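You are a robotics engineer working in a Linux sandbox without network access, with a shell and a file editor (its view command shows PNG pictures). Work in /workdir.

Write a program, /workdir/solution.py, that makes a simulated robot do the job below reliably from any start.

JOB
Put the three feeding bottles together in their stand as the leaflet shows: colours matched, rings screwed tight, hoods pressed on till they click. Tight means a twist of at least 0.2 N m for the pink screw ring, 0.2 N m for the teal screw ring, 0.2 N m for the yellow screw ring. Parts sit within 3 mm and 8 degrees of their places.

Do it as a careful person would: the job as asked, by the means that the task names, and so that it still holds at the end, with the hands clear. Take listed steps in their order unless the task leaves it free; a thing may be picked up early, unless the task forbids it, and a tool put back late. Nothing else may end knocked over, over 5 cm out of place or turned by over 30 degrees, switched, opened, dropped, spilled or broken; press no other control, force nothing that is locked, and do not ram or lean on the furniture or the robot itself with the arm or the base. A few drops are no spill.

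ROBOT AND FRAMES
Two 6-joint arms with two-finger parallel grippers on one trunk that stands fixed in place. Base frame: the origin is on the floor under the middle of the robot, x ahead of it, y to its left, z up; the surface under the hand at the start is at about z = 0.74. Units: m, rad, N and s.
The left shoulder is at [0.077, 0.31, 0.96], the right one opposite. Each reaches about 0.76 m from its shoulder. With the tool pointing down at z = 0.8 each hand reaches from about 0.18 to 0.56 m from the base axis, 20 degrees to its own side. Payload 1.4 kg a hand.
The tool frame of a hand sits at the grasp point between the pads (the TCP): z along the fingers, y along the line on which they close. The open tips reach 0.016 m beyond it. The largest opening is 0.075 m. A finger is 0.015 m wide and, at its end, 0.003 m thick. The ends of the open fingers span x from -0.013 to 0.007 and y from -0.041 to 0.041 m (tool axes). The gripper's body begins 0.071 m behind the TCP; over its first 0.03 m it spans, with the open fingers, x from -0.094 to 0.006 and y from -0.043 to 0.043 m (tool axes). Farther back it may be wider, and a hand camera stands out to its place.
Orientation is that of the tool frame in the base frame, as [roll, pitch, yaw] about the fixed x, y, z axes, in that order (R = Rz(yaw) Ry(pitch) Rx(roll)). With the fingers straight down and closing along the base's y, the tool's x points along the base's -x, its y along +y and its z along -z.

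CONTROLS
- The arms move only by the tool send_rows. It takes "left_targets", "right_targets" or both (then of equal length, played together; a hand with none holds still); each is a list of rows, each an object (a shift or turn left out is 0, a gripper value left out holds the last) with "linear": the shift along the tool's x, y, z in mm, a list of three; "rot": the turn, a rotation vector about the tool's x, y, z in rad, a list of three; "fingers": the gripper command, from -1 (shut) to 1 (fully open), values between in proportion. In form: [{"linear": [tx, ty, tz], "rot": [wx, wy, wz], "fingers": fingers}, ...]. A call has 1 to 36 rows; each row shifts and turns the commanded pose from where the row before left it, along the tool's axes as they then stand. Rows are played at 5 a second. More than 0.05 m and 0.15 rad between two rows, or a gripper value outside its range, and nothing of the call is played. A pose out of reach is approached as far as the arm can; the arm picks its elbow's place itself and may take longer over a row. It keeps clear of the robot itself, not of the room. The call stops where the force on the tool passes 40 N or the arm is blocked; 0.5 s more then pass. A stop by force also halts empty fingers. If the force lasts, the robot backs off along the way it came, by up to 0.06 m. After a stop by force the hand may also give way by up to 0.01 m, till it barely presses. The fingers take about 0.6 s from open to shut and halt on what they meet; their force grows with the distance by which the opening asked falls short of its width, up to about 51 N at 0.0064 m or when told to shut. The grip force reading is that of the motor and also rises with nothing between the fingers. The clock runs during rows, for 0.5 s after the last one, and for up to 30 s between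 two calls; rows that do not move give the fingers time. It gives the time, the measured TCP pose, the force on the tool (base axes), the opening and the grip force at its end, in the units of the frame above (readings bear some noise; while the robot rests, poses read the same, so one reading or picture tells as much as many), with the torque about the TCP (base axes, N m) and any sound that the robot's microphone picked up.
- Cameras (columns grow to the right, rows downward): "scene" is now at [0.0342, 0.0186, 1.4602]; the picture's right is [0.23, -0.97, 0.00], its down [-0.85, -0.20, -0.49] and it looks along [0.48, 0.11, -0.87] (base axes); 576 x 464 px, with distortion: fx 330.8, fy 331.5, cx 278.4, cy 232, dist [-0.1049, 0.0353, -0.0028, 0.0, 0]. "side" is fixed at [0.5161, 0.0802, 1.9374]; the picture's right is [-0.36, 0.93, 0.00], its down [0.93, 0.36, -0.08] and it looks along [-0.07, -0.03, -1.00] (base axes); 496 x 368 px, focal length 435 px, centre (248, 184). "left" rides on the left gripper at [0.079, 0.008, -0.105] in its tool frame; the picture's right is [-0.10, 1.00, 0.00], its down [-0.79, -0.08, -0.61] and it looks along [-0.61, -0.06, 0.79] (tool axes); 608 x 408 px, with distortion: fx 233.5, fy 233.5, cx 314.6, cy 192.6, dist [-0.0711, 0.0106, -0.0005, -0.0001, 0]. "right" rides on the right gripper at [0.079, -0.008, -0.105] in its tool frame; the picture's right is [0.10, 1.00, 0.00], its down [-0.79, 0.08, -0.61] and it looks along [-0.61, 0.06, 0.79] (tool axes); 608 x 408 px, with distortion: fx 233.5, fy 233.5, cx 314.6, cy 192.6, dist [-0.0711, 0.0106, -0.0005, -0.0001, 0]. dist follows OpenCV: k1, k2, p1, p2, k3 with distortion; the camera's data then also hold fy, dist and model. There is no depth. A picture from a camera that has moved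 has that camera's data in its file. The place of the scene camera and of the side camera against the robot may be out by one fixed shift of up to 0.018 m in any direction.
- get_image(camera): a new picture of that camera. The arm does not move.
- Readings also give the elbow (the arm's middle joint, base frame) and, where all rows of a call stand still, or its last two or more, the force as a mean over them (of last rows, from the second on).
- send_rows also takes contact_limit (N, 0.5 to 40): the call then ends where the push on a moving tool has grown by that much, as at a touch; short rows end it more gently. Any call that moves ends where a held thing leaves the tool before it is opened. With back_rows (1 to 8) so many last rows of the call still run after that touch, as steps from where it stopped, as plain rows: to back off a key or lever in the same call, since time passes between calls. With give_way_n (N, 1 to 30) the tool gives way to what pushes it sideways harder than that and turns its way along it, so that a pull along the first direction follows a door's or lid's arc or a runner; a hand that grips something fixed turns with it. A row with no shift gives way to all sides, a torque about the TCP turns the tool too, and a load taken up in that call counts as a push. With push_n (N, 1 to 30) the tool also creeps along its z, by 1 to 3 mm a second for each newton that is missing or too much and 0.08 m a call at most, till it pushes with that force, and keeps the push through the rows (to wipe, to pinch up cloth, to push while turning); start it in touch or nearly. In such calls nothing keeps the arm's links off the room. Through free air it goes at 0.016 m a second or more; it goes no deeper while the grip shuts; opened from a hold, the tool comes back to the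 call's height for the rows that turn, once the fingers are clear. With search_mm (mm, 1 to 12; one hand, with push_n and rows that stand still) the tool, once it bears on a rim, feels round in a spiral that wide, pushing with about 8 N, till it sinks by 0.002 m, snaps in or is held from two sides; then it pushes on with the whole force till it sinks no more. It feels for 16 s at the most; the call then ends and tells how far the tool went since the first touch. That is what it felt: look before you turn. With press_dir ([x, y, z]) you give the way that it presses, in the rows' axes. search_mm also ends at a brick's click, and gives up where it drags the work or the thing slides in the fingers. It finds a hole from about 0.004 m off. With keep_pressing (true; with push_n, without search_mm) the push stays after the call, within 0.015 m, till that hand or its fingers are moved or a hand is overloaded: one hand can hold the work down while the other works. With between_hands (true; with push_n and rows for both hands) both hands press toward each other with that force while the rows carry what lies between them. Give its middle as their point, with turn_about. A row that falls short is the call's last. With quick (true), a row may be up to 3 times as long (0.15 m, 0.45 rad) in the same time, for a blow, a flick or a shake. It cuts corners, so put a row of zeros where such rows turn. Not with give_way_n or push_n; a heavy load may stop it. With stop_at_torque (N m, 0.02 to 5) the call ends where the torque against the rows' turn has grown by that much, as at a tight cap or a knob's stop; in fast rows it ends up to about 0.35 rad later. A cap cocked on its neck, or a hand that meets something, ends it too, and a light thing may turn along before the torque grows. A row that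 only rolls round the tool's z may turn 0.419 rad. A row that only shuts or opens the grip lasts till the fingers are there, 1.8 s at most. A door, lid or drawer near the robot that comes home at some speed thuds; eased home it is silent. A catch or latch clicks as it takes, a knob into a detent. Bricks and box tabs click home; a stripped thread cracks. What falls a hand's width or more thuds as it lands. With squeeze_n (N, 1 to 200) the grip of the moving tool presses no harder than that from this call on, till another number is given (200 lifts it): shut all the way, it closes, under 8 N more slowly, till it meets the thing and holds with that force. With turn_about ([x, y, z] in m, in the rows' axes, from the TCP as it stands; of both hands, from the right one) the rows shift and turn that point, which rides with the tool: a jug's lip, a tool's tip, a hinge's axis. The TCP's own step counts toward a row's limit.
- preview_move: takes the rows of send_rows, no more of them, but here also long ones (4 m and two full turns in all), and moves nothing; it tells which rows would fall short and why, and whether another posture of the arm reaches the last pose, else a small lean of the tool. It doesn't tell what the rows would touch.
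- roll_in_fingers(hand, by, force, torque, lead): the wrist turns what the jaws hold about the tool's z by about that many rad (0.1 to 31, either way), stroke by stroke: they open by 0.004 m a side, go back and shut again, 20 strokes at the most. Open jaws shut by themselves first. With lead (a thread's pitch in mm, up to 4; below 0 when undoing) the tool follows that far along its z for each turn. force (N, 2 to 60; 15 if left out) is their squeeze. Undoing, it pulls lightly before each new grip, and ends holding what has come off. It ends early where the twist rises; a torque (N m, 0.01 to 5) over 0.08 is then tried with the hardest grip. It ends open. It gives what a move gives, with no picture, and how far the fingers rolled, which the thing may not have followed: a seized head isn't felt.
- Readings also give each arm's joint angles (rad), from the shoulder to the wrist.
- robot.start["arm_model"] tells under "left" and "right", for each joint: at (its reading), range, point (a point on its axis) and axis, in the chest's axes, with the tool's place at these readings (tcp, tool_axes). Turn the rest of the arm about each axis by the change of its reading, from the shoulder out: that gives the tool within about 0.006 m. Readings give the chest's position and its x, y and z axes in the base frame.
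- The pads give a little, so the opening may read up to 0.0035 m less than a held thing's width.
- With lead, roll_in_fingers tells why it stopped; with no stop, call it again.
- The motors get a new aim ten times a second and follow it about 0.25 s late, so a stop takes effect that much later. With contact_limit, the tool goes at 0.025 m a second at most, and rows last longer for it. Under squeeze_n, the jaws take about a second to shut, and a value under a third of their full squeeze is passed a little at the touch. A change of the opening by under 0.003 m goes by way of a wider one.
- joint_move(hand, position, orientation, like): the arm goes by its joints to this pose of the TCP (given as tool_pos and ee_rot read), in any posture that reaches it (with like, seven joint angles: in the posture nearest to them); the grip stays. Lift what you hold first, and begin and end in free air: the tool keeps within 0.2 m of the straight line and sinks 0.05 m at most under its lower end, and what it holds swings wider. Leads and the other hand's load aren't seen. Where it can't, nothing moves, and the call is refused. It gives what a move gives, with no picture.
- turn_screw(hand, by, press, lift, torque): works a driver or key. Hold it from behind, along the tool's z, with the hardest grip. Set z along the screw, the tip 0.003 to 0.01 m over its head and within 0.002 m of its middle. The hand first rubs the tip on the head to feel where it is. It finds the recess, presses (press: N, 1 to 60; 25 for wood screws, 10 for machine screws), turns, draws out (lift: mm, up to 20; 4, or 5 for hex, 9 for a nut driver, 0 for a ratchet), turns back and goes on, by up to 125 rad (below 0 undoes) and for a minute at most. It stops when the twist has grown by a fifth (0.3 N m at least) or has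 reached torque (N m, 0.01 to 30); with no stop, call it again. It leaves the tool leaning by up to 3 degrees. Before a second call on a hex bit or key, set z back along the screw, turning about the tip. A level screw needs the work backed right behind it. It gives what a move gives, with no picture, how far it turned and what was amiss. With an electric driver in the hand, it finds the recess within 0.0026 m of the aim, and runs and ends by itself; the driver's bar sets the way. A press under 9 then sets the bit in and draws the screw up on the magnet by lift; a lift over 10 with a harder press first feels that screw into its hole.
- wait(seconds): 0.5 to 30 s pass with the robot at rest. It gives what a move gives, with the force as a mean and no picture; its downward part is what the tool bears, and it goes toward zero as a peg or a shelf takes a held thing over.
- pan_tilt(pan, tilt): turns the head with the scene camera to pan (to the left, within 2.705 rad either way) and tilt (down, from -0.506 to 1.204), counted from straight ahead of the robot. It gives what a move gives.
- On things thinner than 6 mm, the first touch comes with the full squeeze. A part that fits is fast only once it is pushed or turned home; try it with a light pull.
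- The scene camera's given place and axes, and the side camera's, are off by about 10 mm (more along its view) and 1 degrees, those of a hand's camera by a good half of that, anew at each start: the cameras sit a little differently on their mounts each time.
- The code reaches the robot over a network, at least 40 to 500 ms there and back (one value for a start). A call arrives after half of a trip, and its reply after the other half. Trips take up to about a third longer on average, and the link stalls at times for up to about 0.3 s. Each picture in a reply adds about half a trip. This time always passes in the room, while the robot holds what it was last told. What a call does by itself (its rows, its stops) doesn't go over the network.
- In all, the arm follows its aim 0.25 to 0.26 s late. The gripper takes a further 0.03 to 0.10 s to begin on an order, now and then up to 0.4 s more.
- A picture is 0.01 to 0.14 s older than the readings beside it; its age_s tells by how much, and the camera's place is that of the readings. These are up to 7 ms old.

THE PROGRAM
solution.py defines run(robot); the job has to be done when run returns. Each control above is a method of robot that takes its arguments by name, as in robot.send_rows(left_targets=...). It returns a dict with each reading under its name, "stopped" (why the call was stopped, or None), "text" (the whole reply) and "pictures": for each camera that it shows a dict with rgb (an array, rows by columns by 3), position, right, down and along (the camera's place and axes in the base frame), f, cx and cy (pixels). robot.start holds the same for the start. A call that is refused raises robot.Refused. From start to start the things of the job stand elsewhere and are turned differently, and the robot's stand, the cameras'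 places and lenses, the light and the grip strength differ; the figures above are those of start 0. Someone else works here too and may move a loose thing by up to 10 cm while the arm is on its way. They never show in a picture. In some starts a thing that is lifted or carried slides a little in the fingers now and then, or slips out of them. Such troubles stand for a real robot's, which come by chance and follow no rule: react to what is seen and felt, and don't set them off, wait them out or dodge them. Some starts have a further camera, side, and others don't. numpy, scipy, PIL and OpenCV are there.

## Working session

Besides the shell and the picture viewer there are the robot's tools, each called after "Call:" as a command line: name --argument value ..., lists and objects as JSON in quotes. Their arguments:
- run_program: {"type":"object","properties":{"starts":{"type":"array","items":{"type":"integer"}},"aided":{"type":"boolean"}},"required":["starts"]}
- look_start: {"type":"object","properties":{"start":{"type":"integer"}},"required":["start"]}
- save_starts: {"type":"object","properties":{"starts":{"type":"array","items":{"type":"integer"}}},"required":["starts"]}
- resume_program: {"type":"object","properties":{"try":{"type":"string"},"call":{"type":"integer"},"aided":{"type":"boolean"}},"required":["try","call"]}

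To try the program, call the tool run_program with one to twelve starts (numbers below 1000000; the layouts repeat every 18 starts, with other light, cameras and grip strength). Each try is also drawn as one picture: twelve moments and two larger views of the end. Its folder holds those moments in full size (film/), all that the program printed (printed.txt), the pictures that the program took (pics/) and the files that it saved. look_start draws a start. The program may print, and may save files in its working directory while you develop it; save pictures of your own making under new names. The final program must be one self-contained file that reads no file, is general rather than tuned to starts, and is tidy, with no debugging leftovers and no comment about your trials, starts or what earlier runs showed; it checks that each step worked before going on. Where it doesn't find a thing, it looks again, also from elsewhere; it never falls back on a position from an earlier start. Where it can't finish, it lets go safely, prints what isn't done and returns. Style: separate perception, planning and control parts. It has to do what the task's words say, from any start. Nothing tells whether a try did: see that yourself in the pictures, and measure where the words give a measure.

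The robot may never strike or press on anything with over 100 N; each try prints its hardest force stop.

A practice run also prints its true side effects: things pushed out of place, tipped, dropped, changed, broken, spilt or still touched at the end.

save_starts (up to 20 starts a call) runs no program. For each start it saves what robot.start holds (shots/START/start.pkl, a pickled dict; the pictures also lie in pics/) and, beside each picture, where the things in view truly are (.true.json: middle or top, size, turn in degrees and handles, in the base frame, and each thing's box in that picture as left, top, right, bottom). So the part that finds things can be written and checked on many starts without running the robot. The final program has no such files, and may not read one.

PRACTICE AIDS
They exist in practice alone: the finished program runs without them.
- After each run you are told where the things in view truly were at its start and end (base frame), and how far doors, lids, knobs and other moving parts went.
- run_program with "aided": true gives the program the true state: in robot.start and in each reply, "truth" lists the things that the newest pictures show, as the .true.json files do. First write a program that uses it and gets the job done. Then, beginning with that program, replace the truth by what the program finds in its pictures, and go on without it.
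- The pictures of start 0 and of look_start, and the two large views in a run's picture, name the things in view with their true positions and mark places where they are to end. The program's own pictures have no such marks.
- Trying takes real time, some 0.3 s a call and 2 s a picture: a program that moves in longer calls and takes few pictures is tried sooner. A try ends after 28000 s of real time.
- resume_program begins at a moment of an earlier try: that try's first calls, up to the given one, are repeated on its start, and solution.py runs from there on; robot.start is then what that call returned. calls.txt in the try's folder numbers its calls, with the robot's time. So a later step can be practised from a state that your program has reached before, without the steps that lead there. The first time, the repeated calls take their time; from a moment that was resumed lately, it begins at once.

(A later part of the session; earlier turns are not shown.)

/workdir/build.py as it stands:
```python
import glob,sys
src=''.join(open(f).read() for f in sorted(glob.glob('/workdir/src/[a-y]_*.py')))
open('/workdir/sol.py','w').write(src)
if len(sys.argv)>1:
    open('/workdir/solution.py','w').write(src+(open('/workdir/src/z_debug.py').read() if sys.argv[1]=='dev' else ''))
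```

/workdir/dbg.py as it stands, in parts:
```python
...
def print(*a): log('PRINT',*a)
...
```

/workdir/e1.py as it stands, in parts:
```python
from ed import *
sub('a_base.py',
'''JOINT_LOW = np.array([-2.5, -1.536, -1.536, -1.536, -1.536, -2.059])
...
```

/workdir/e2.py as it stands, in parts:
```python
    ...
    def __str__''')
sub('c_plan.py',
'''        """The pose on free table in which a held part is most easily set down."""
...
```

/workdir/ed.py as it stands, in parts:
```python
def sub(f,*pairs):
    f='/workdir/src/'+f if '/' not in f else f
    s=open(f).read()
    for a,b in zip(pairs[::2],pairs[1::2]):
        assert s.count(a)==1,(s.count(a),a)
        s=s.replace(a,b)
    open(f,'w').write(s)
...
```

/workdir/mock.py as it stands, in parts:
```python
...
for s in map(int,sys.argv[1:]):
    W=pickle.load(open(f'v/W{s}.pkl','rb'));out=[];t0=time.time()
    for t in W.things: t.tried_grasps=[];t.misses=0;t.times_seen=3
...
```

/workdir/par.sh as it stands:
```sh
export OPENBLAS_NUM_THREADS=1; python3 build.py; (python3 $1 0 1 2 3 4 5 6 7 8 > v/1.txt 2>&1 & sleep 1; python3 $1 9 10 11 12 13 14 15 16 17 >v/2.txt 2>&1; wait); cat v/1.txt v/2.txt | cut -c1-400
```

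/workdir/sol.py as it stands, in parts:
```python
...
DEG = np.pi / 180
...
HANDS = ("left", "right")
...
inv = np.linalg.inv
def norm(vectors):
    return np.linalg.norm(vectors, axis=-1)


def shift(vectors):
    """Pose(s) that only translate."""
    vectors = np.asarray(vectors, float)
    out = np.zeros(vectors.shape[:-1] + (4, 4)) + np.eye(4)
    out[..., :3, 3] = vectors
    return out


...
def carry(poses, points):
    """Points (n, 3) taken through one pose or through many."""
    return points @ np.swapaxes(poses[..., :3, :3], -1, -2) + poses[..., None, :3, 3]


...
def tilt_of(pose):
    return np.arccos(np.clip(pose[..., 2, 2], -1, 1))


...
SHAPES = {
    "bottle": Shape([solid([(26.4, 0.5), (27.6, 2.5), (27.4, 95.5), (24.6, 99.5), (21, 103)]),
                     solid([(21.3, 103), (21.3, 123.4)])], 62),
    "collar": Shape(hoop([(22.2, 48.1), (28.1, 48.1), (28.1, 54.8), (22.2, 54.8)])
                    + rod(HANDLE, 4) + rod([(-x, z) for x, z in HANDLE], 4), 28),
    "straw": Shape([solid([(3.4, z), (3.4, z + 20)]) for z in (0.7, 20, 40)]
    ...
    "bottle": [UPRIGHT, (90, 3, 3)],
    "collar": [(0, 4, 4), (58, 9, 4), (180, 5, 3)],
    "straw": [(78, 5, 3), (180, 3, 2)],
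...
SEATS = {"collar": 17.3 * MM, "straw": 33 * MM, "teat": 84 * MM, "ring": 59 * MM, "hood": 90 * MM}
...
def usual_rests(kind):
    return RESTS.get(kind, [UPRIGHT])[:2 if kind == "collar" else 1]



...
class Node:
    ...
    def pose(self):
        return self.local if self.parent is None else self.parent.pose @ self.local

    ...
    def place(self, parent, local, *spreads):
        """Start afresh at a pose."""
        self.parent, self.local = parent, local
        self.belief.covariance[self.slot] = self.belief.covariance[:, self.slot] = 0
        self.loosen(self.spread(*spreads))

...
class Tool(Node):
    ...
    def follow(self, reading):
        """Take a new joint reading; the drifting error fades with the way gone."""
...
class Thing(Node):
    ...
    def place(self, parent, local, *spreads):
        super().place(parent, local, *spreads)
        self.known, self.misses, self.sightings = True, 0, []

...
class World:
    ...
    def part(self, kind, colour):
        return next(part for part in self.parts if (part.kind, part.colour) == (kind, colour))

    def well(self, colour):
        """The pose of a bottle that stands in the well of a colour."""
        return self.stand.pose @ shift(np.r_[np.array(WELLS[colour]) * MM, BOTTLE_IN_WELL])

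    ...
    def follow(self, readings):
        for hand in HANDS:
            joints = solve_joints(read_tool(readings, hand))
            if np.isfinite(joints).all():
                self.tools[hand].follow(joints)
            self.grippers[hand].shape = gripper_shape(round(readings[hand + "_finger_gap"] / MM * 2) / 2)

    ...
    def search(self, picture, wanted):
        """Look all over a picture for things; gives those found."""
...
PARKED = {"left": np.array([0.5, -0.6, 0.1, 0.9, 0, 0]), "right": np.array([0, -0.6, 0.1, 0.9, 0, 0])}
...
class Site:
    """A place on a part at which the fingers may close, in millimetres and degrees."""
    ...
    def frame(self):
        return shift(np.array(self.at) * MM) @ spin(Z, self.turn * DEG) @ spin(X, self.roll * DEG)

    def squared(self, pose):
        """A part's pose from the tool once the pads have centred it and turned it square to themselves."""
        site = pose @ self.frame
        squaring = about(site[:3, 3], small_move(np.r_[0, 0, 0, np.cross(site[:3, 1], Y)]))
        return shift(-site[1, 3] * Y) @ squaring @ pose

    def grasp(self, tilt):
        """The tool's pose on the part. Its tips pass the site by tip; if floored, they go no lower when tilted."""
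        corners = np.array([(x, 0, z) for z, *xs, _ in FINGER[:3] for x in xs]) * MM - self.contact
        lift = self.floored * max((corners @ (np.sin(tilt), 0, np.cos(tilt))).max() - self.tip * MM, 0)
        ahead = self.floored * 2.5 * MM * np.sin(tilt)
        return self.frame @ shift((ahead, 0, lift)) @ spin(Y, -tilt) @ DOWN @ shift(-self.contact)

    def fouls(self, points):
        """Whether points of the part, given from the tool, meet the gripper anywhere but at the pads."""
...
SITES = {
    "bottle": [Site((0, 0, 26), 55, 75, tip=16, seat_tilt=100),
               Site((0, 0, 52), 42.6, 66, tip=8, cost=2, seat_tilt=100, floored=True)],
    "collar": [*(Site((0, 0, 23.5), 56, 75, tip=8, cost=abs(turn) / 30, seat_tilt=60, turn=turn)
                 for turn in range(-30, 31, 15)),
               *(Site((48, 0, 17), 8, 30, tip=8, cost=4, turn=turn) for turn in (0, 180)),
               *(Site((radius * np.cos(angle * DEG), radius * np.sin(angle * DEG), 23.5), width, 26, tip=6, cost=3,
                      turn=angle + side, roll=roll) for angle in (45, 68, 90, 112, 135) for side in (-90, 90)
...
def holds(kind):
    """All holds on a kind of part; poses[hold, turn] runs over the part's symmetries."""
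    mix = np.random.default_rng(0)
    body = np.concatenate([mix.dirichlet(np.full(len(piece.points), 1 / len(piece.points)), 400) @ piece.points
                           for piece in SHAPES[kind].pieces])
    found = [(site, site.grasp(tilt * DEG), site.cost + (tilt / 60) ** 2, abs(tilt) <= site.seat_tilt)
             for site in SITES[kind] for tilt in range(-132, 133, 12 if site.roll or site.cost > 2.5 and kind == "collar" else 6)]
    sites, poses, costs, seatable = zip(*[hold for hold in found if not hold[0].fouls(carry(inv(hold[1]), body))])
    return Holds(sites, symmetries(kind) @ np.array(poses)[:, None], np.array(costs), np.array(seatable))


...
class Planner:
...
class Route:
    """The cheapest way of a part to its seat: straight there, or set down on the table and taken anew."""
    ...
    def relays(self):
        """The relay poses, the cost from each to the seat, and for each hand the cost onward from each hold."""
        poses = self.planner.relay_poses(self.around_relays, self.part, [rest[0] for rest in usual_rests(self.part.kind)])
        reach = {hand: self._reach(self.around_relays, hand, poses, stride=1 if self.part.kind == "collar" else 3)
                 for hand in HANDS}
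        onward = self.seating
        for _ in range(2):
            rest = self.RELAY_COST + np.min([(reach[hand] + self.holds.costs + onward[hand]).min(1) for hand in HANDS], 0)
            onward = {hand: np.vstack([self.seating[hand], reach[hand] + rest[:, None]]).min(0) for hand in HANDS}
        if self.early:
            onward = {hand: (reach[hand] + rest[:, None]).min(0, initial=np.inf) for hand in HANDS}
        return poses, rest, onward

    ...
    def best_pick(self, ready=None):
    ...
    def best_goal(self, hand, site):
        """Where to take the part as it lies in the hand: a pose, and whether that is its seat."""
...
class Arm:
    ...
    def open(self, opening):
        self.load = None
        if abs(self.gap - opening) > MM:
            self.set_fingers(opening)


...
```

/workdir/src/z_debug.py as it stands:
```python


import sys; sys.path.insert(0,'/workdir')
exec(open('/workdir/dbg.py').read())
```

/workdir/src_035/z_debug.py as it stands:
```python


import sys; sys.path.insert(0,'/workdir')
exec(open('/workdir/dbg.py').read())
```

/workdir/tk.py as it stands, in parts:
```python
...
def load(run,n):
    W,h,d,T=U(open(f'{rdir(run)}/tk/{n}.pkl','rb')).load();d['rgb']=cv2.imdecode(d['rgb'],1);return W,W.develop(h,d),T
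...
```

View /workdir/v/b.png

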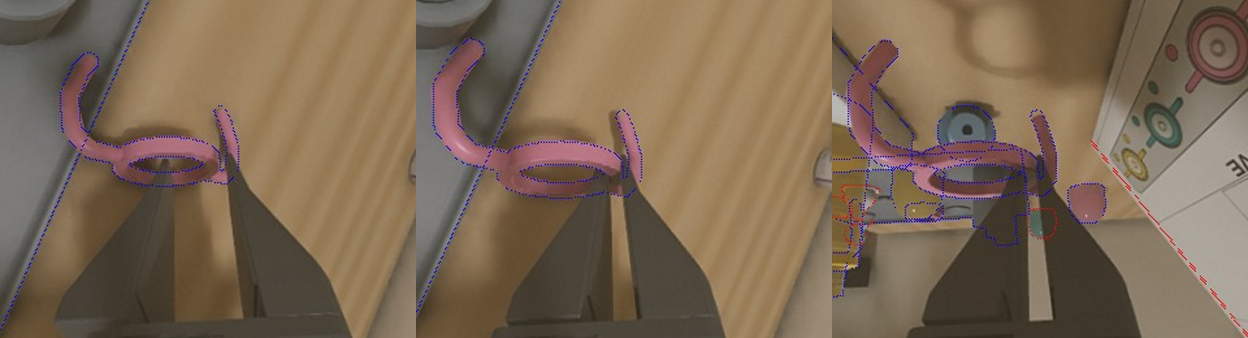

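```bash
cd /workdir && cat > lg.sh <<'E'
#!/bin/bash
# lg.sh 034_6 from to [width] [pattern]
awk -v a=$2 -v b=$3 '$1>=a && $1<=b' runs/${1/_/_start}/log.txt | grep -E "${5:-.}" | sed -E 's/ t[0-9]+ c[0-9]+ +/ /; s/ +/ /g; s/\[ /[/g; s/([0-9]{2})\.[0-9]?([] ])/\1\2/g; s/ \]/]/g; s/(handle|feeding|screw|teat) (collar|bottle|ring|hood)/\2/; s/ (pink|teal|yellow|blue|white) (collar|bottle|ring|hood|teat|straw) \[/ \2 [/g' | cut -c1-${4:-170}
E
./lg.sh 036_43 128 156 150 "pick|relay|grip|MOVED|PRINT|found|bad [a-z]"; ./lg.sh 036_43 295 368 150 "pick|relay|grip|MOVED|PRINT|put|glide|bad [a-z]"; ./lg.sh 036_44 175 200 150 "pick|relay|grip|MOVED|PRINT|put"
```

```text
134 pick left collar [734 495 767] y39 t0 true [720 491 767] y-140 t0 site 2 cost 6.3 tilt 60 incl 0 [11 78 -48 4. 25 -15]
138 grip 0.055 [-0.2 -0.1 0.1]
140 relay [453 139 766]
142 look left 14 d [0.3 0.1 0.5] bad blue_straw(1.0 0.46 0.6 1) HELD [19 0. 20] [-50 0.1 -27]
146 MOVED collar [444 132 768] t1 [440 129 767] t11 let_go open set_fingers
147 MOVED vent straw [376 80 753] t76 [371 77 753] t76 set_down let_go glide
147 MOVED collar [440 129 767] t11 [443 127 755] t61 set_down let_go glide
147 relay done collar [456 137 766] y-45 t0 true [443 127 755] y137 t61
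149 look left 11 d [-0.1 -0.5 0.1] bad yellow_collar(1.0 0.19 0.3 20) blue_straw(0.9 0.36 0.6 3)
151 look left 11 d [-0.2 -0.1 -0.7] bad yellow_collar(1.0 0.11 0.3 57) blue_straw(0.7 0.25 0.7 0)
153 look left 8 d [-0.9 0.5 -0.8] bad yellow_collar(1.0 0.10 0.4 17)
153 PRINT The collar of the yellow bottle: the yellow collar is not where it was
155 look scene 20 d bad yellow_collar(1.0 0.32 0.3 6)
155 found collar [455 131 755] y-44 t62 true [443 127 755] y137 t61
297 glide [0.7 1.4 1.5] F [0. 0.5 1.2] collar [442 -15 767] y90 t0 true [431 -18 767] y-90 t1 gap 0.0058
298 MOVED collar [431 -18 767] t1 [434 -18 767] t8 let_go open set_fingers
299 MOVED collar [434 -18 767] t8 [428 -14 755] t61 set_down let_go glide
299 relay done collar [442 -15 766] y90 t0 true [428 -14 755] y-90 t61
302 look left 12 d [-0. -0. -0.6] bad pink_collar(1.0 0.12 0.4 30)
304 look left 11 d [-0.3 -0.5 0.4] bad pink_collar(1.0 0.29 0.7 25)
306 look left 14 d [-0.1 0. 0.] bad pink_collar(1.0 0.15 0.3 5)
306 PRINT The collar of the pink bottle: the pink collar is not where it was
312 pick right collar [392 199 754] y44 t60 true [379 195 755] y-135 t61 site 8 cost 10 tilt 40 incl 38 [44 68 -34 27 30 67]
313 MOVED collar [381 194 757] t59 [379 196 755] t61 close_on settle glide
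318 MOVED collar [379 196 755] t61 [376 200 757] t61 close_on grip set_fingers
318 grip 0.0058 [0.7 0.9 1.9]
319 glide [-2. -0.8 -6.2] F [1.1 1.5 -0.5] collar [384 181 773] y44 t60 true [367 180 773] y-137 t60 gap 0.0058
320 relay [394 199 766]
325 glide [0.3 2.2 0.4] F [0.5 1.7 2.4] collar [394 201 765] y90 t1 true [381 197 767] y-90 t0 gap 0.0056
327 relay done collar [394 201 766] y90 t0 true [381 197 767] y-90 t0
332 pick right collar [393 201 766] y89 t1 true [381 197 767] y-90 t0 site 0 cost -0.5 tilt 42 incl 0 [57 53 -10 5. 3. -1.]
336 grip 0.055 [0.2 -0.2 0.4]
337 glide [-0.5 -0.2 -5.] F [0.2 -0.4 -1.3] collar [393 200 791] y89 t0 true [381 197 792] y-90 t1 gap 0.055
340 put [596 10 825] tilt 42 bottle [596 10 808] y-33 t0 true [585 8 808] y60 t0
346 glide [8.2 10 20] F [0. -0.7 6.] collar [606 22 849] y87 t4 true [594 18 851] y-92 t1 gap 0.055
347 glide [0.7 0.9 1.5] F [-0.3 0.8 -1.5] collar [597 11 872] y86 t0 true [585 8 873] y-92 t5 gap 0.055
347 PRINT The collar of the yellow bottle: the yellow collar did not go down into its seat
349 put [596 10 825] tilt 47 bottle [596 10 808] y-33 t0 true [585 8 808] y59 t0
354 glide [1.1 4.4 4.8] F [-0.3 0. 2.] collar [598 15 832] y87 t1 true [585 9 834] y-94 t1 gap 0.055
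355 MOVED collar [585 9 834] t1 [584 9 825] t0 let_go open set_fingers
356 put done collar [596 10 825] y86 t0 true [584 9 825] y-93 t0
363 pick left collar [439 -9.7 755] y89 t60 true [428 -14 755] y-90 t61 site 24 cost 22 tilt 30 incl 30 [-50 48 -3. 25 22 45]
367 PRINT The collar of the pink bottle: the left hand is held off its aim
175 put done collar [546 255 824] y-89 t0 true [551 263 825] y93 t0
182 pick left collar [786 432 765] y155 t1 true [789 441 767] y157 t0 site 6 cost 21 tilt 55 incl 11 [12 80 -53 9. 2. 13]
186 MOVED collar [789 441 767] t0 [791 445 767] t11 close_on grip set_fingers
186 grip 0.0083 [2.1 0.6 3.5]
188 relay [406 222 766]
194 MOVED collar [406 207 766] t21 [401 192 755] t61 let_go open set_fingers
195 relay done collar [405 223 766] y180 t0 true [401 192 755] y157 t61
```

```bash
cd /workdir && cat > t39.py <<'E'
import build
from sol import *
mix=np.random.default_rng(0)
body=np.concatenate([mix.dirichlet(np.full(len(p.points),1/len(p.points)),400)@p.points for p in SHAPES['collar'].pieces])
def ok(s): return [t for t in range(-132,133,6) if not s.fouls(carry(inv(s.grasp(t*DEG)),body))]
for turn in (30,40,45,50,55,60):
    for op,tip in ((75,8),(67,6),(65,5)): L=ok(Site((0,0,23.5),56,op,tip=tip,turn=turn));print('dia',turn,op,tip,L[:1],L[-1:],len(L),end=' | ')
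    print()
for x,z,r in ((51,7,-7),(51.4,0,4),(49.8,-7.7,16),(48.9,-11,16),(47.4,-15,22)):
    for tip in (6,8): s=Site((x,0,z),9,22,tip=tip,turn=90,roll=r);print('handle',z,tip,s.frame[:3,1].round(2),ok(s))
E
python3 t39.py
```

```text
dia 30 75 8 [-108] [114] 38 | dia 30 67 6 [-114] [120] 40 | dia 30 65 5 [-114] [120] 40 | 
dia 40 75 8 [-36] [66] 18 | dia 40 67 6 [-36] [66] 18 | dia 40 65 5 [-36] [66] 18 | 
dia 45 75 8 [-24] [60] 15 | dia 45 67 6 [-30] [60] 16 | dia 45 65 5 [-30] [60] 16 | 
dia 50 75 8 [-18] [60] 14 | dia 50 67 6 [-24] [60] 15 | dia 50 65 5 [-24] [60] 15 | 
dia 55 75 8 [-18] [48] 12 | dia 55 67 6 [-18] [48] 12 | dia 55 65 5 [-24] [48] 13 | 
dia 60 75 8 [-6] [42] 9 | dia 60 67 6 [-12] [42] 10 | dia 60 65 5 [-12] [42] 10 | 
handle 7 6 [-0.99  0.   -0.12] [-108, -102, -96, -90, -84, -78, -72, -66, -60, -54, 84, 90, 96, 102, 108, 114, 120, 126, 132]
handle 7 8 [-0.99  0.   -0.12] [-102, -96, -90, -84, -78, -72, -66, -60, -54, 90, 96, 102, 108, 114, 120, 126, 132]
handle 0 6 [-1.    0.    0.07] [-108, -102, -96, -90, -84, -78, -72, -66, -60, -54, -48, 78, 84, 90, 96, 102, 108, 114, 120, 126, 132]
handle 0 8 [-1.    0.    0.07] [-102, -96, -90, -84, -78, -72, -66, -60, -54, -48, 78, 84, 90, 96, 102, 108, 114, 120, 126, 132]
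handle -7.7 6 [-0.96  0.    0.28] [-132, -126, -120, -114, -108, -102, -96, -90, -84, -78, -72, -66, -60, -54, -48, -42, 72, 78, 84, 90, 96, 102, 108, 114, 120, 126, 132]
handle -7.7 8 [-0.96  0.    0.28] [-132, -126, -120, -114, -108, -102, -96, -90, -84, -78, -72, -66, -60, -54, -48, -42, 78, 84, 90, 96, 102, 108, 114, 120, 126, 132]
handle -11 6 [-0.96  0.    0.28] [-132, -126, -120, -114, -108, -102, -96, -90, -84, -78, -72, -66, -60, -54, -48, -42, -36, 66, 72, 78, 84, 90, 96, 102, 108, 114, 120, 126, 132]
handle -11 8 [-0.96  0.    0.28] [-132, -126, -120, -114, -108, -102, -96, -90, -84, -78, -72, -66, -60, -54, -48, -42, -36, 72, 78, 84, 90, 96, 102, 108, 114, 120, 126, 132]
handle -15 6 [-0.93  0.    0.37] [-132, -126, -120, -114, -108, -102, -96, -90, -84, -78, -72, -66, -60, -54, -48, -42, -36, 66, 72, 78, 84, 90, 96, 102, 108, 114, 120, 126, 132]
handle -15 8 [-0.93  0.    0.37] [-132, -126, -120, -114, -108, -102, -96, -90, -84, -78, -72, -66, -60, -54, -48, -42, -36, 66, 72, 78, 84, 90, 96, 102, 108, 114, 120, 126, 132]
```

```bash
cd /workdir && python3 - <<'E'
from ed import *
sub('c_plan.py','''               *(Site((48, 0, 17), 8, 30, tip=8, cost=4, turn=turn) for turn in (0, 180)),
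''','''               *(Site((0, 0, 23.5), 56, 66, tip=5, cost=2.5, seat_tilt=60, turn=turn) for turn in (-57, -46, 46, 57)),
               *(Site((48, 0, 17), 8, 30, tip=8, cost=4, seat_tilt=75, turn=turn) for turn in (0, 180)),
               *(Site((49.8, 0, -7.7), 9, 22, tip=6, cost=4, seat_tilt=90, turn=90 * side, roll=16 * side) for side in (-1, 1)),
''','''12 if site.roll or site.cost > 2.5 and kind == "collar" else 6)]''','''12 if site.roll or site.cost > 2.5 and kind == "collar" else 6)]''',
'''[rest[0] for rest in usual_rests(self.part.kind)])''','''[usual_rests(self.part.kind)[-1][0]])''')
sub('a_base.py','(58, 9, 4)','(60, 9, 4)')
E
cat > t40.py <<'E'
import build,sol as S,time,sys,pickle
from dv import *
from sol import *
Thing.tried_grasps=()
rng=np.random.default_rng(0)
for s in map(int,sys.argv[1:]):
    W=pickle.load(open(f'v/W{s}.pkl','rb'));P=Planner(W);t0=time.time();out=[]
    for h in HANDS: W.tools[h].follow(PARKED[h])
    for p in W.parts[:3]: p.place(W.stand,inv(W.stand.pose)@W.well(p.colour),1,1)
    for p in W.parts[3:6]:
        if not p.known: continue
        r='';B=W.part('bottle',p.colour);loc=shift(SEATS['collar']*Z);old=p.local;t=tilt_of(old)>.5
        for k in range(4):
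            R=Route(P,p,B.pose@loc);h=R.best_pick()
            if h.cost==np.inf: r+='INF';break
            T=p.pose@h.grasp;p.local=h.site.squared(inv(h.grasp));r+='~'*int(np.linalg.norm(p.local-inv(h.grasp))/.2);L=p.local
            try: p.local,done=R.best_goal(h.hand,h.site)
            except Trouble: r+='TR';break
            r+=('%.0f:'%h.cost if k==0 else '')+'%s(%d)'%(h.hand[0].upper(),SITES[p.kind].index(h.site))
            if done: r+='t%d'%(180-tilt_of(L)/DEG);break
        p.local=old;out+=['T'*int(t)+r] if t or len(r)>10 else []
    print(s,'%.0fs'%(time.time()-t0),*out)
E
bash par.sh t40.py
```

```text
0 2s
1 1s T22:L(24)L(8)t42
2 1s T23:L(42)L(8)t48
3 0s T10:L(5)t42
4 1s T18:L(25)L(5)t36 T12:L(11)t72
5 0s
6 0s
7 1s T11:L(11)t72
8 0s ~~~21:L(10)t50
9 2s
10 0s
11 0s
12 0s T5:L(5)t17 T10:L(11)t72
13 0s
14 0s
15 0s
16 0s
17 1s T17:L(30)L(8)t36
```

```bash
cd /workdir && ./lg.sh 036_38 745 765 170 | grep -v found; echo; ./lg.sh 036_44 598 636 170 "pick|grip|MOVED|PRINT|put|glide|settle|HELD"; echo; ./lg.sh 036_51 565 582 170 "pick|grip|MOVED|PRINT|put|glide|settle|HELD"
```

```text
745 settle 2 [0.9 0.2 -0.5] F [0.7 1.3 -0.3] ring [324 151 755] y90 t0 true [319 152 756] y-121 t0
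746 glide [0.5 0.4 0.7] F [0.9 -0.1 3.3] ring [323 151 749] y90 t0 true [319 152 750] y-121 t0 gap 0.0559
748 relay done ring [323 151 749] y90 t0 true [319 152 750] y-121 t0
751 look left 6 d [-0.4 0.3 -0.2] bad
754 look left 5 d [0.1 -0.2 -0.] bad
754 pick left ring [323 151 749] y89 t0 true [319 152 750] y-121 t0 site 0 cost -0.6 tilt 5 incl 0 [-31 29 34 22 -2. 14]
755 settle 1 [-0.4 0.6 0.3] F [-0.3 0.3 1.3] 
756 settle 1 [0.3 0.3 -0.] F [-0.2 -0.5 0.4] 
757 grip 0.0543 [-0.3 0.1 0.7]
758 glide [1.6 -0.6 1.7] F [0.1 -0.7 -0.2] ring [325 151 781] y49 t0 true [321 151 783] y-121 t0 gap 0.0543
759 look left 6 d [-0.1 -0.2 0.] bad HELD [-2. 0. 10] [-5.9 0. -57]
761 look left 15 d [-0.3 1.2 0.3] bad white_teat(0.9 0.63 0.8 1) HELD [-1.2 0.1 12] [-5.9 -0. -57]
761 put [462 300 873] tilt 5 bottle [462 300 808] y0 t0 true [459 300 808] y-128 t0
762 MOVED ring [480 312 965] t9 [460 297 880] t17 hover go travel
762 ! {'stopped in row 5 (left hand)': 'the held thing left the tool; the commanded pose is now the measured one'}
762 PRINT The ring of the pink bottle: the pink ring slipped out of the fingers
762 FIND ['pink ring']
765 look scene 14 d bad white_teat(0.9 0.58 0.4 0)

598 settle 2 [0.2 -0.1 -0.9] F [0.3 0. 0.6] 
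601 settle 3 [0.4 0.1 0.6] F [-0.3 0.8 1.4] 
602 grip 0.0556 [0.1 -0.1 0.2]
603 glide [-2.7 -0.8 -3.] F [-1.3 -0.2 -1.] ring [440 -194 780] y28 t1 - gap 0.0556
604 look right 8 d [0.1 0.2 -0.1] bad HELD [2.1 0.1 12] [-33 -0.5 -46]
606 look right 11 d [0. -0.3 0.4] bad HELD [2.2 0. 12] [-33 -0.2 -46]
606 put [548 7.4 873] tilt 36 bottle [548 7.4 808] y-29 t0 true [555 13 808] y135 t0
608 look right 12 d [-0.6 -0. -1.] bad HELD [2.2 -0. 12] [-33 -0.1 -46]
612 settle 4 [-0.6 0. -0.1] F [0.6 1.5 0.3] ring [548 7.6 890] y30 t0 -
613 glide [2.9 2.2 11] F [0.5 -0.2 3.7] ring [552 9.9 881] y30 t1 - gap 0.0556
614 glide [1.5 1.5 11] F [2.4 0.7 1.2] ring [550 9.2 882] y30 t1 - gap 0.0556
615 glide [-1.5 -0.8 -2.1] F [-2.5 -2. -0.8] ring [547 6.8 931] y30 t0 - gap 0.0556
615 PRINT The ring of the yellow bottle: the yellow ring did not go down into its seat
617 look right 11 d [-0.1 0.3 0.2] bad HELD [2.4 0. 12] [-35 -0. -45]
617 put [549 8. 873] tilt 37 bottle [549 8. 808] y-29 t0 true [555 13 808] y135 t0
619 look right 13 d [0.4 -0.3 0.6] bad HELD [2.4 0. 11] [-35 -0.2 -44]
622 settle 3 [0.3 0.7 0.2] F [1.1 0.6 0.8] ring [550 8.6 890] y30 t0 -
623 MOVED teat [554 13 892] t0 [558 14 893] t1 put_on lower glide
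623 glide [3.6 2.4 11] F [0.1 -0.1 4.2] ring [553 10 881] y30 t1 - gap 0.0556
624 glide [1.4 1.3 8.3] F [3.2 2.2 0.8] ring [551 9.3 878] y30 t1 - gap 0.0556
625 MOVED teat [558 14 893] t1 [555 12 892] t0 assemble put_on glide
625 glide [-1.6 -0.7 -3.4] F [-2.1 -1. -1.7] ring [548 7.2 929] y30 t0 - gap 0.0556
625 PRINT The ring of the yellow bottle: the yellow ring did not go down into its seat
627 look right 11 d [-0.1 0.5 0.3] bad HELD [2.8 0. 11] [-39 -0.8 -41]
627 put [549 8.3 873] tilt 43 bottle [549 8.3 808] y-29 t0 true [555 13 808] y135 t0
629 look right 11 d [-0. -0.4 -0.1] bad HELD [2.5 0.1 11] [-39 -0.8 -41]
633 settle 4 [0.9 0.7 1.8] F [0.2 -0.6 0.] ring [550 9. 892] y30 t0 -
634 MOVED collar [555 13 825] t0 [558 15 826] t3 put_on lower glide
634 MOVED vent straw [555 13 841] t0 [560 15 842] t3 put_on lower glide
634 MOVED teat [555 12 892] t0 [562 16 893] t3 put_on lower glide
634 glide [7.4 3.6 12] F [-1.2 -0.9 4.5] ring [557 12 882] y30 t2 - gap 0.0556
635 glide [2.6 1.1 6.] F [1.4 1.3 3.3] ring [552 9.4 876] y30 t0 - gap 0.0556
636 MOVED collar [558 15 826] t3 [555 13 825] t0 let_go open set_fingers
636 MOVED vent straw [560 15 842] t3 [555 13 841] t0 let_go open set_fingers
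636 MOVED teat [562 16 893] t3 [556 13 892] t0 let_go open set_fingers

566 settle 3 [0.5 0.2 0.4] F [-0.5 0.5 0.2] 
567 grip 0.054 [-0.3 0. 1.]
568 glide [3.3 0.1 4.6] F [-0.5 0.3 -0.6] ring [389 -338 784] y-55 t0 - gap 0.054
569 look right 3 d [-0.2 -0.2 0.1] bad HELD [0.3 0. 12] [-23 -0.1 -52]
571 look right 10 d [0.5 -0.2 0.2] bad HELD [0.2 0.1 13] [-23 -0.2 -52]
571 put [462 52 873] tilt 23 bottle [462 52 808] y-104 t0 true [460 49 808] y132 t0
573 look right 12 d [-0.3 0.2 -0.2] bad white_teat(0.9 0.00 0.0 0) HELD [0.2 0.1 13] [-23 -0.4 -52]
577 settle 4 [-0.1 0. -1.2] F [1.8 1. 0.2] ring [462 52 888] y60 t0 -
578 glide [0.7 1.1 13] F [1.8 1.4 6.2] ring [463 53 883] y60 t1 - gap 0.054
579 MOVED teat [458 49 893] t3 [461 51 892] t0 put_on lower glide
579 glide [2.9 3.3 14] F [1.4 0.8 4.5] ring [465 55 884] y60 t2 - gap 0.054
580 glide [0.1 -1.6 4.7] F [-1.5 -2.3 -1.] ring [462 50 937] y60 t0 - gap 0.054
580 PRINT The ring of the yellow bottle: the yellow ring did not go down into its seat
582 look right 12 d [0.8 -1.1 0.1] bad white_teat(0.9 0.44 0.9 2) HELD [0.2 0.1 13] [-23 -0.3 -52]
```

```bash
cd /workdir && ./lg.sh 036_51 104 158 150 "pick|grip|MOVED|PRINT|put|glide|settle|HELD" | head -36; echo; ./lg.sh 036_38 520 540 150 "pick|grip|MOVED|PRINT|put|glide|settle|HELD"
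```

```text
107 pick left bottle [337 442 805] y0 t0 true [338 440 806] y-90 t0 site 0 cost -2.0 tilt 6 incl 0 [27 21 25 38 1. -3.]
109 settle 2 [-0.9 -0.9 -0.7] F [0.8 0.2 0.3] 
110 settle 1 [-0.3 0.1 0.6] F [-0.8 -0.5 1.1] 
111 grip 0.0547 [0. -0.3 -0.2]
112 glide [0.2 0.1 -1.5] F [-0.3 1. -1.3] bottle [337 442 834] y28 t0 true [339 440 835] y-90 t0 gap 0.0547
113 look left 5 d [-0. -0. 0.1] bad HELD [0.4 -0.1 26] [-4.7 0.2 -57]
115 look left 10 d [0.5 -0.8 0.6] bad HELD [0.8 -0. 27] [-4.5 0.1 -57]
115 put [462 52 807] tilt 4 white stand [456 177 739] y-89 t0 true [455 175 754] y-90 t0
117 look left 8 d [-0.1 0.4 -0.2] bad HELD [1. 0. 27] [-4.6 0. -57]
121 settle 4 [1.5 -0.6 3.1] F [0. -0.4 -0.4] bottle [463 52 839] y0 t0 true [463 49 834] y-122 t0
122 glide [0.7 -0.4 27] F [0.3 0.8 13] bottle [463 52 832] y0 t1 true [463 49 829] y-122 t2 gap 0.0543
123 glide [-1.1 -0. 9.] F [2.2 0.1 2.5] bottle [461 52 813] y0 t0 true [460 50 808] y-122 t0 gap 0.0543
124 glide [2.1 -0.8 -0.] F [0.7 -0.4 -0.2] bottle [464 52 847] y0 t0 true [464 49 842] y-122 t1 gap 0.0543
124 PRINT The bottle of the yellow bottle: the yellow bottle did not go down into its seat
126 look left 7 d [0.3 -0.3 1.] bad HELD [1. -0. 27] [-4.3 0.3 -57]
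126 put [462 53 807] tilt 4 white stand [456 177 739] y-89 t0 true [455 175 754] y-90 t0
128 look left 8 d [-0.7 -0.1 -0.7] bad HELD [3.6 0.2 31] [-7.3 -0.3 -56]
130 settle 2 [0.7 -0.4 -1.4] F [1.5 -1.5 -0.8] bottle [463 52 834] y-74 t0 true [462 46 835] y163 t3
131 glide [0.2 0.2 22] F [0.7 0.7 11] bottle [463 52 827] y-74 t1 true [462 46 829] y163 t4 gap 0.0543
132 glide [0.3 -0.6 23] F [0.4 -0.8 8.4] bottle [463 51 828] y-74 t1 true [462 45 829] y163 t4 gap 0.0543
133 glide [1.3 -0.8 0.4] F [-0.2 0.7 0.2] bottle [464 51 847] y-74 t0 true [463 45 847] y163 t3 gap 0.0543
133 PRINT The bottle of the yellow bottle: the yellow bottle did not go down into its seat
135 look left 8 d [0.2 0.2 0.8] bad HELD [-4.3 -2.3 31] [8.7 4.4 -56]
135 put [463 52 807] tilt 9 white stand [457 177 739] y-89 t0 true [455 175 754] y-90 t0
137 look left 8 d [-1.1 -0.5 -0.3] bad HELD [1.4 -0. 32] [-2.5 0.6 -57]
141 settle 4 [-0.7 -0. 0.] F [-0.8 0.5 -0.5] bottle [462 52 836] y-111 t0 true [460 48 830] y125 t1
142 glide [-0.9 0.5 10] F [1.3 -0.7 8.5] bottle [462 53 815] y-112 t0 true [459 49 808] y125 t1 gap 0.0543
143 glide [-0.9 0.2 11] F [1.6 -0.4 3.] bottle [462 53 816] y-111 t0 true [459 49 808] y125 t1 gap 0.0543
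144 glide [0.7 -0.8 2.9] F [-0.5 0.2 -1.7] bottle [464 51 850] y-112 t0 true [461 47 843] y125 t1 gap 0.0543
144 PRINT The bottle of the yellow bottle: the yellow bottle did not go down into its seat
146 look left 9 d [0.3 -0.4 0.4] bad HELD [-1. -1. 39] [-1.5 1.2 -57]
146 put [463 53 807] tilt 1 white stand [457 178 739] y-89 t0 true [455 175 754] y-90 t0
148 look left 9 d [-0.4 0. 0.4] bad HELD [-1.4 -1.2 40] [-1.4 1.5 -57]
150 settle 2 [0.5 -0.5 0.8] F [-0.1 -0.5 -0.2] bottle [464 52 837] y-104 t0 true [463 50 837] y133 t3
151 glide [-1.3 0.2 21] F [-2. -1.6 10] bottle [463 53 825] y-104 t1 true [461 50 828] y132 t4 gap 0.0543
152 glide [-3.7 -3.5 6.5] F [0.6 -0.2 -0.3] bottle [459 49 810] y-104 t1 true [459 49 810] y133 t2 gap 0.0543

520 settle 3 [-0. -0.5 -0.8] F [-2.2 -1.5 0.7] 
521 grip 0.0327 [0.8 -0. 0.1]
522 glide [-2.4 -1.4 -7.2] F [-0.3 -0.2 -1.9] teat [620 -83 782] y7 t1 true [614 -85 783] y112 t1 gap 0.0327
523 look right 1 d [-0.8 -0. -1.1] bad white_teat(0.6 0.81 0.1 1) HELD [-3.5 -0. 2.1] [-28 -0. -49]
525 look right 11 d [0.5 -0. 1.3] bad HELD [-3.9 -0. 1.8] [-28 0. -49]
525 put [463 50 892] tilt 29 bottle [463 50 808] y-37 t0 true [459 50 808] y-72 t0
527 look right 13 d [-0. 0.5 -0.2] bad HELD [-4.2 -0.1 1.5] [-28 0. -49]
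528 settle 1 [0.7 0.5 0.7] F [1. 0.2 0.] teat [464 50 908] y37 t0 true [460 52 908] y142 t0
529 glide [4.1 3.2 9.1] F [0.9 0.1 4.3] teat [467 53 902] y37 t1 true [464 54 903] y142 t1 gap 0.0327
530 glide [3.2 2.2 8.9] F [-1.1 0. 2.6] teat [467 52 902] y37 t2 true [463 53 902] y142 t1 gap 0.0327
531 glide [-1.4 -0.8 -4.6] F [-3.5 -2.4 -1.3] teat [462 49 915] y37 t1 true [458 50 915] y142 t1 gap 0.0327
531 PRINT The teat of the yellow bottle: the white teat did not go down into its seat
533 look right 11 d [-0. 0.1 -0.1] bad white_teat(0.0 0.00 0.6 0) HELD [-4.2 -0.1 1.5] [-28 0. -49]
533 put [463 49 892] tilt 29 bottle [463 49 808] y-37 t0 true [459 50 808] y-72 t0
535 look right 13 d [-0.1 0.1 -0.2] bad HELD [-4.3 -0.2 1.5] [-28 0. -50]
538 settle 3 [-0. 0. 0.7] F [0.2 1.2 0.4] teat [463 49 908] y37 t0 true [459 52 908] y142 t1
539 glide [1.7 1.3 6.8] F [0.6 -0.8 3.5] teat [465 51 900] y37 t1 true [461 53 900] y142 t0 gap 0.0327
540 MOVED teat [461 53 900] t0 [459 50 892] t0 let_go open set_fingers
```

```bash
cd /workdir && cat > scr.py <<'E'
import re,sys
# one line per ring: strokes as angle/press -> turned, and the running total
for run in sys.argv[1:]:
    out=[];side=False
    for l in open('runs/%s/log.txt'%run.replace('_','_start')):
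        if m:=re.search(r'^(\d+) .*TASK (\w+) ring',l): out.append('\n%s %s %s:'%(run,m[1],m[2]))
        if m:=re.search(r'stroke (\w)\w+ (\d+) deg N (\d+) tilt (\d+) (\[)?',l): cur='%s%s/N%s%s'%(m[1],m[2],m[3],'t'+m[4] if m[5] else '');side=bool(m[5]);T='';st=''
        if side and (m:=re.search(r'push.* T \[.*, (\S+)\]',l)): T+=' '+m[1]
        if 'stopped in' in l and out: st='B' if 'blocked' in l else 'T' if 'torque' in l else '?'
        if m:=re.search(r'twisted (\S+) .*before (\S+)',l): out.append('=%s %s>%s%s%s'%(m[2],cur,m[1],st,'(%s)'%T.strip() if T else '') if side or '/N1>' in cur+'>' or st else '.')
    print(*out)
E
python3 scr.py 036_38 036_39 036_41 036_43 036_44 036_51 | cut -c1-520
```

```text
036_38 544 yellow: . . . =498 l45/N23t6>43(0.04 0.24 0.02) =532 l14/N1>-14 
036_38 632 teal: . . . =496 l45/N27t0>42(-0.02 0.34 -0.05) =532 l18/N27t6>12T(0.03 -0.06 0.04) =540 l16/N1>-17 
036_38 728 pink: 
036_38 791 pink: 
036_38 824 pink: 
036_38 858 pink:

036_39 611 pink: . . . =497 l45/N27t11>42(-0.01 0.32 -0.04) =534 l18/N27t6>10T(0.02 -0.05 -0.02) =539 l17/N1>-17 
036_39 703 yellow: . . . =498 l45/N27t0>42(-0.04 0.33 0.01) =534 l18/N27t0>2T(0.03 -0.08 -0.02) =536 l11/N1>-11 
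036_39 794 teal: . . . =498 l45/N27t6>42(0.03 0.3 -0.01) =532 l14/N1>-13

036_41 324 yellow: . . . =497 l45/N24t6>42(-0.03 0.27 0.02) =533 l11/N1>-11 
036_41 412 teal: . . . =497 l45/N27t0>42(-0.01 0.3 0.02) =532 l12/N1>-12 
036_41 495 pink: . . . =497 l45/N27t0>42(-0.02 0.41 -0.02) =535 l18/N27t0>7T(-0.01 -0.08 0.02) =540 l11/N1>-11

036_43 552 yellow: . . . . . . =499 r44/N10t42>42(-0.03 0.11 -0.02) =535 r12/N1>-13 
036_43 673 teal: . . . . . . =500 l43/N12t30>42(0.03 0.21 -0.03) =531 l18/N1>-18

036_44 591 yellow: 
036_44 615 yellow: 
036_44 625 yellow: . . . . . . =500 l43/N12t30>42(0.0 0.18 -0.03) =532 l13/N1>-13 
036_44 766 pink: . =-5 l59/N19t11>59(-0.02 0.04 0.0) =36 l59/N19t11>59(-0.01 0.06 0.01) . . =342 l59/N20t11>35T(-0.03 -0.01 0.03) =359 l59/N19t11>58(-0.02 0.24 0.01) =359 l59/N21t11>15T(-0.02 -0.08 0.01) =359 l59/N19t11>6T(-0.03 -0.07 -0.02) 
036_44 932 pink: . =361 l59/N20t11>7T(-0.02 -0.03 -0.03) =360 l59/N19t11>57(-0.04 0.36 0.0) =360 l59/N21t11>57(-0.04 0.32 0.01) =361 l59/N21t11>57(-0.01 0.32 0.02) 
036_44 995 pink: . =362 l59/N19t11>42T(-0.02 -0.01 -0.02) =363 l59/N21t11>18T(-0.03 -0.08 -0.01) =362 l59/N19t11>2T(0.01 0.0 0.01) =363 l59/N19t11>27T(0.01 0.0 0.01) 
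036_44 1055 pink: . =362 l59/N19t11>58(-0.04 0.21 0.01) =362 l59/N19t11>57(0.03 0.34 0.04) =363 l59/N19t11>20T(0.02 0.0 -0.02) =364 l59/N19t11>58(0.02 0.27 0.0)

036_51 472 teal: . . . =498 l45/N26t0>42(0.01 0.26 0.0) =532 l15/N1>-16 
036_51 554 yellow: 
036_51 580 yellow:
```

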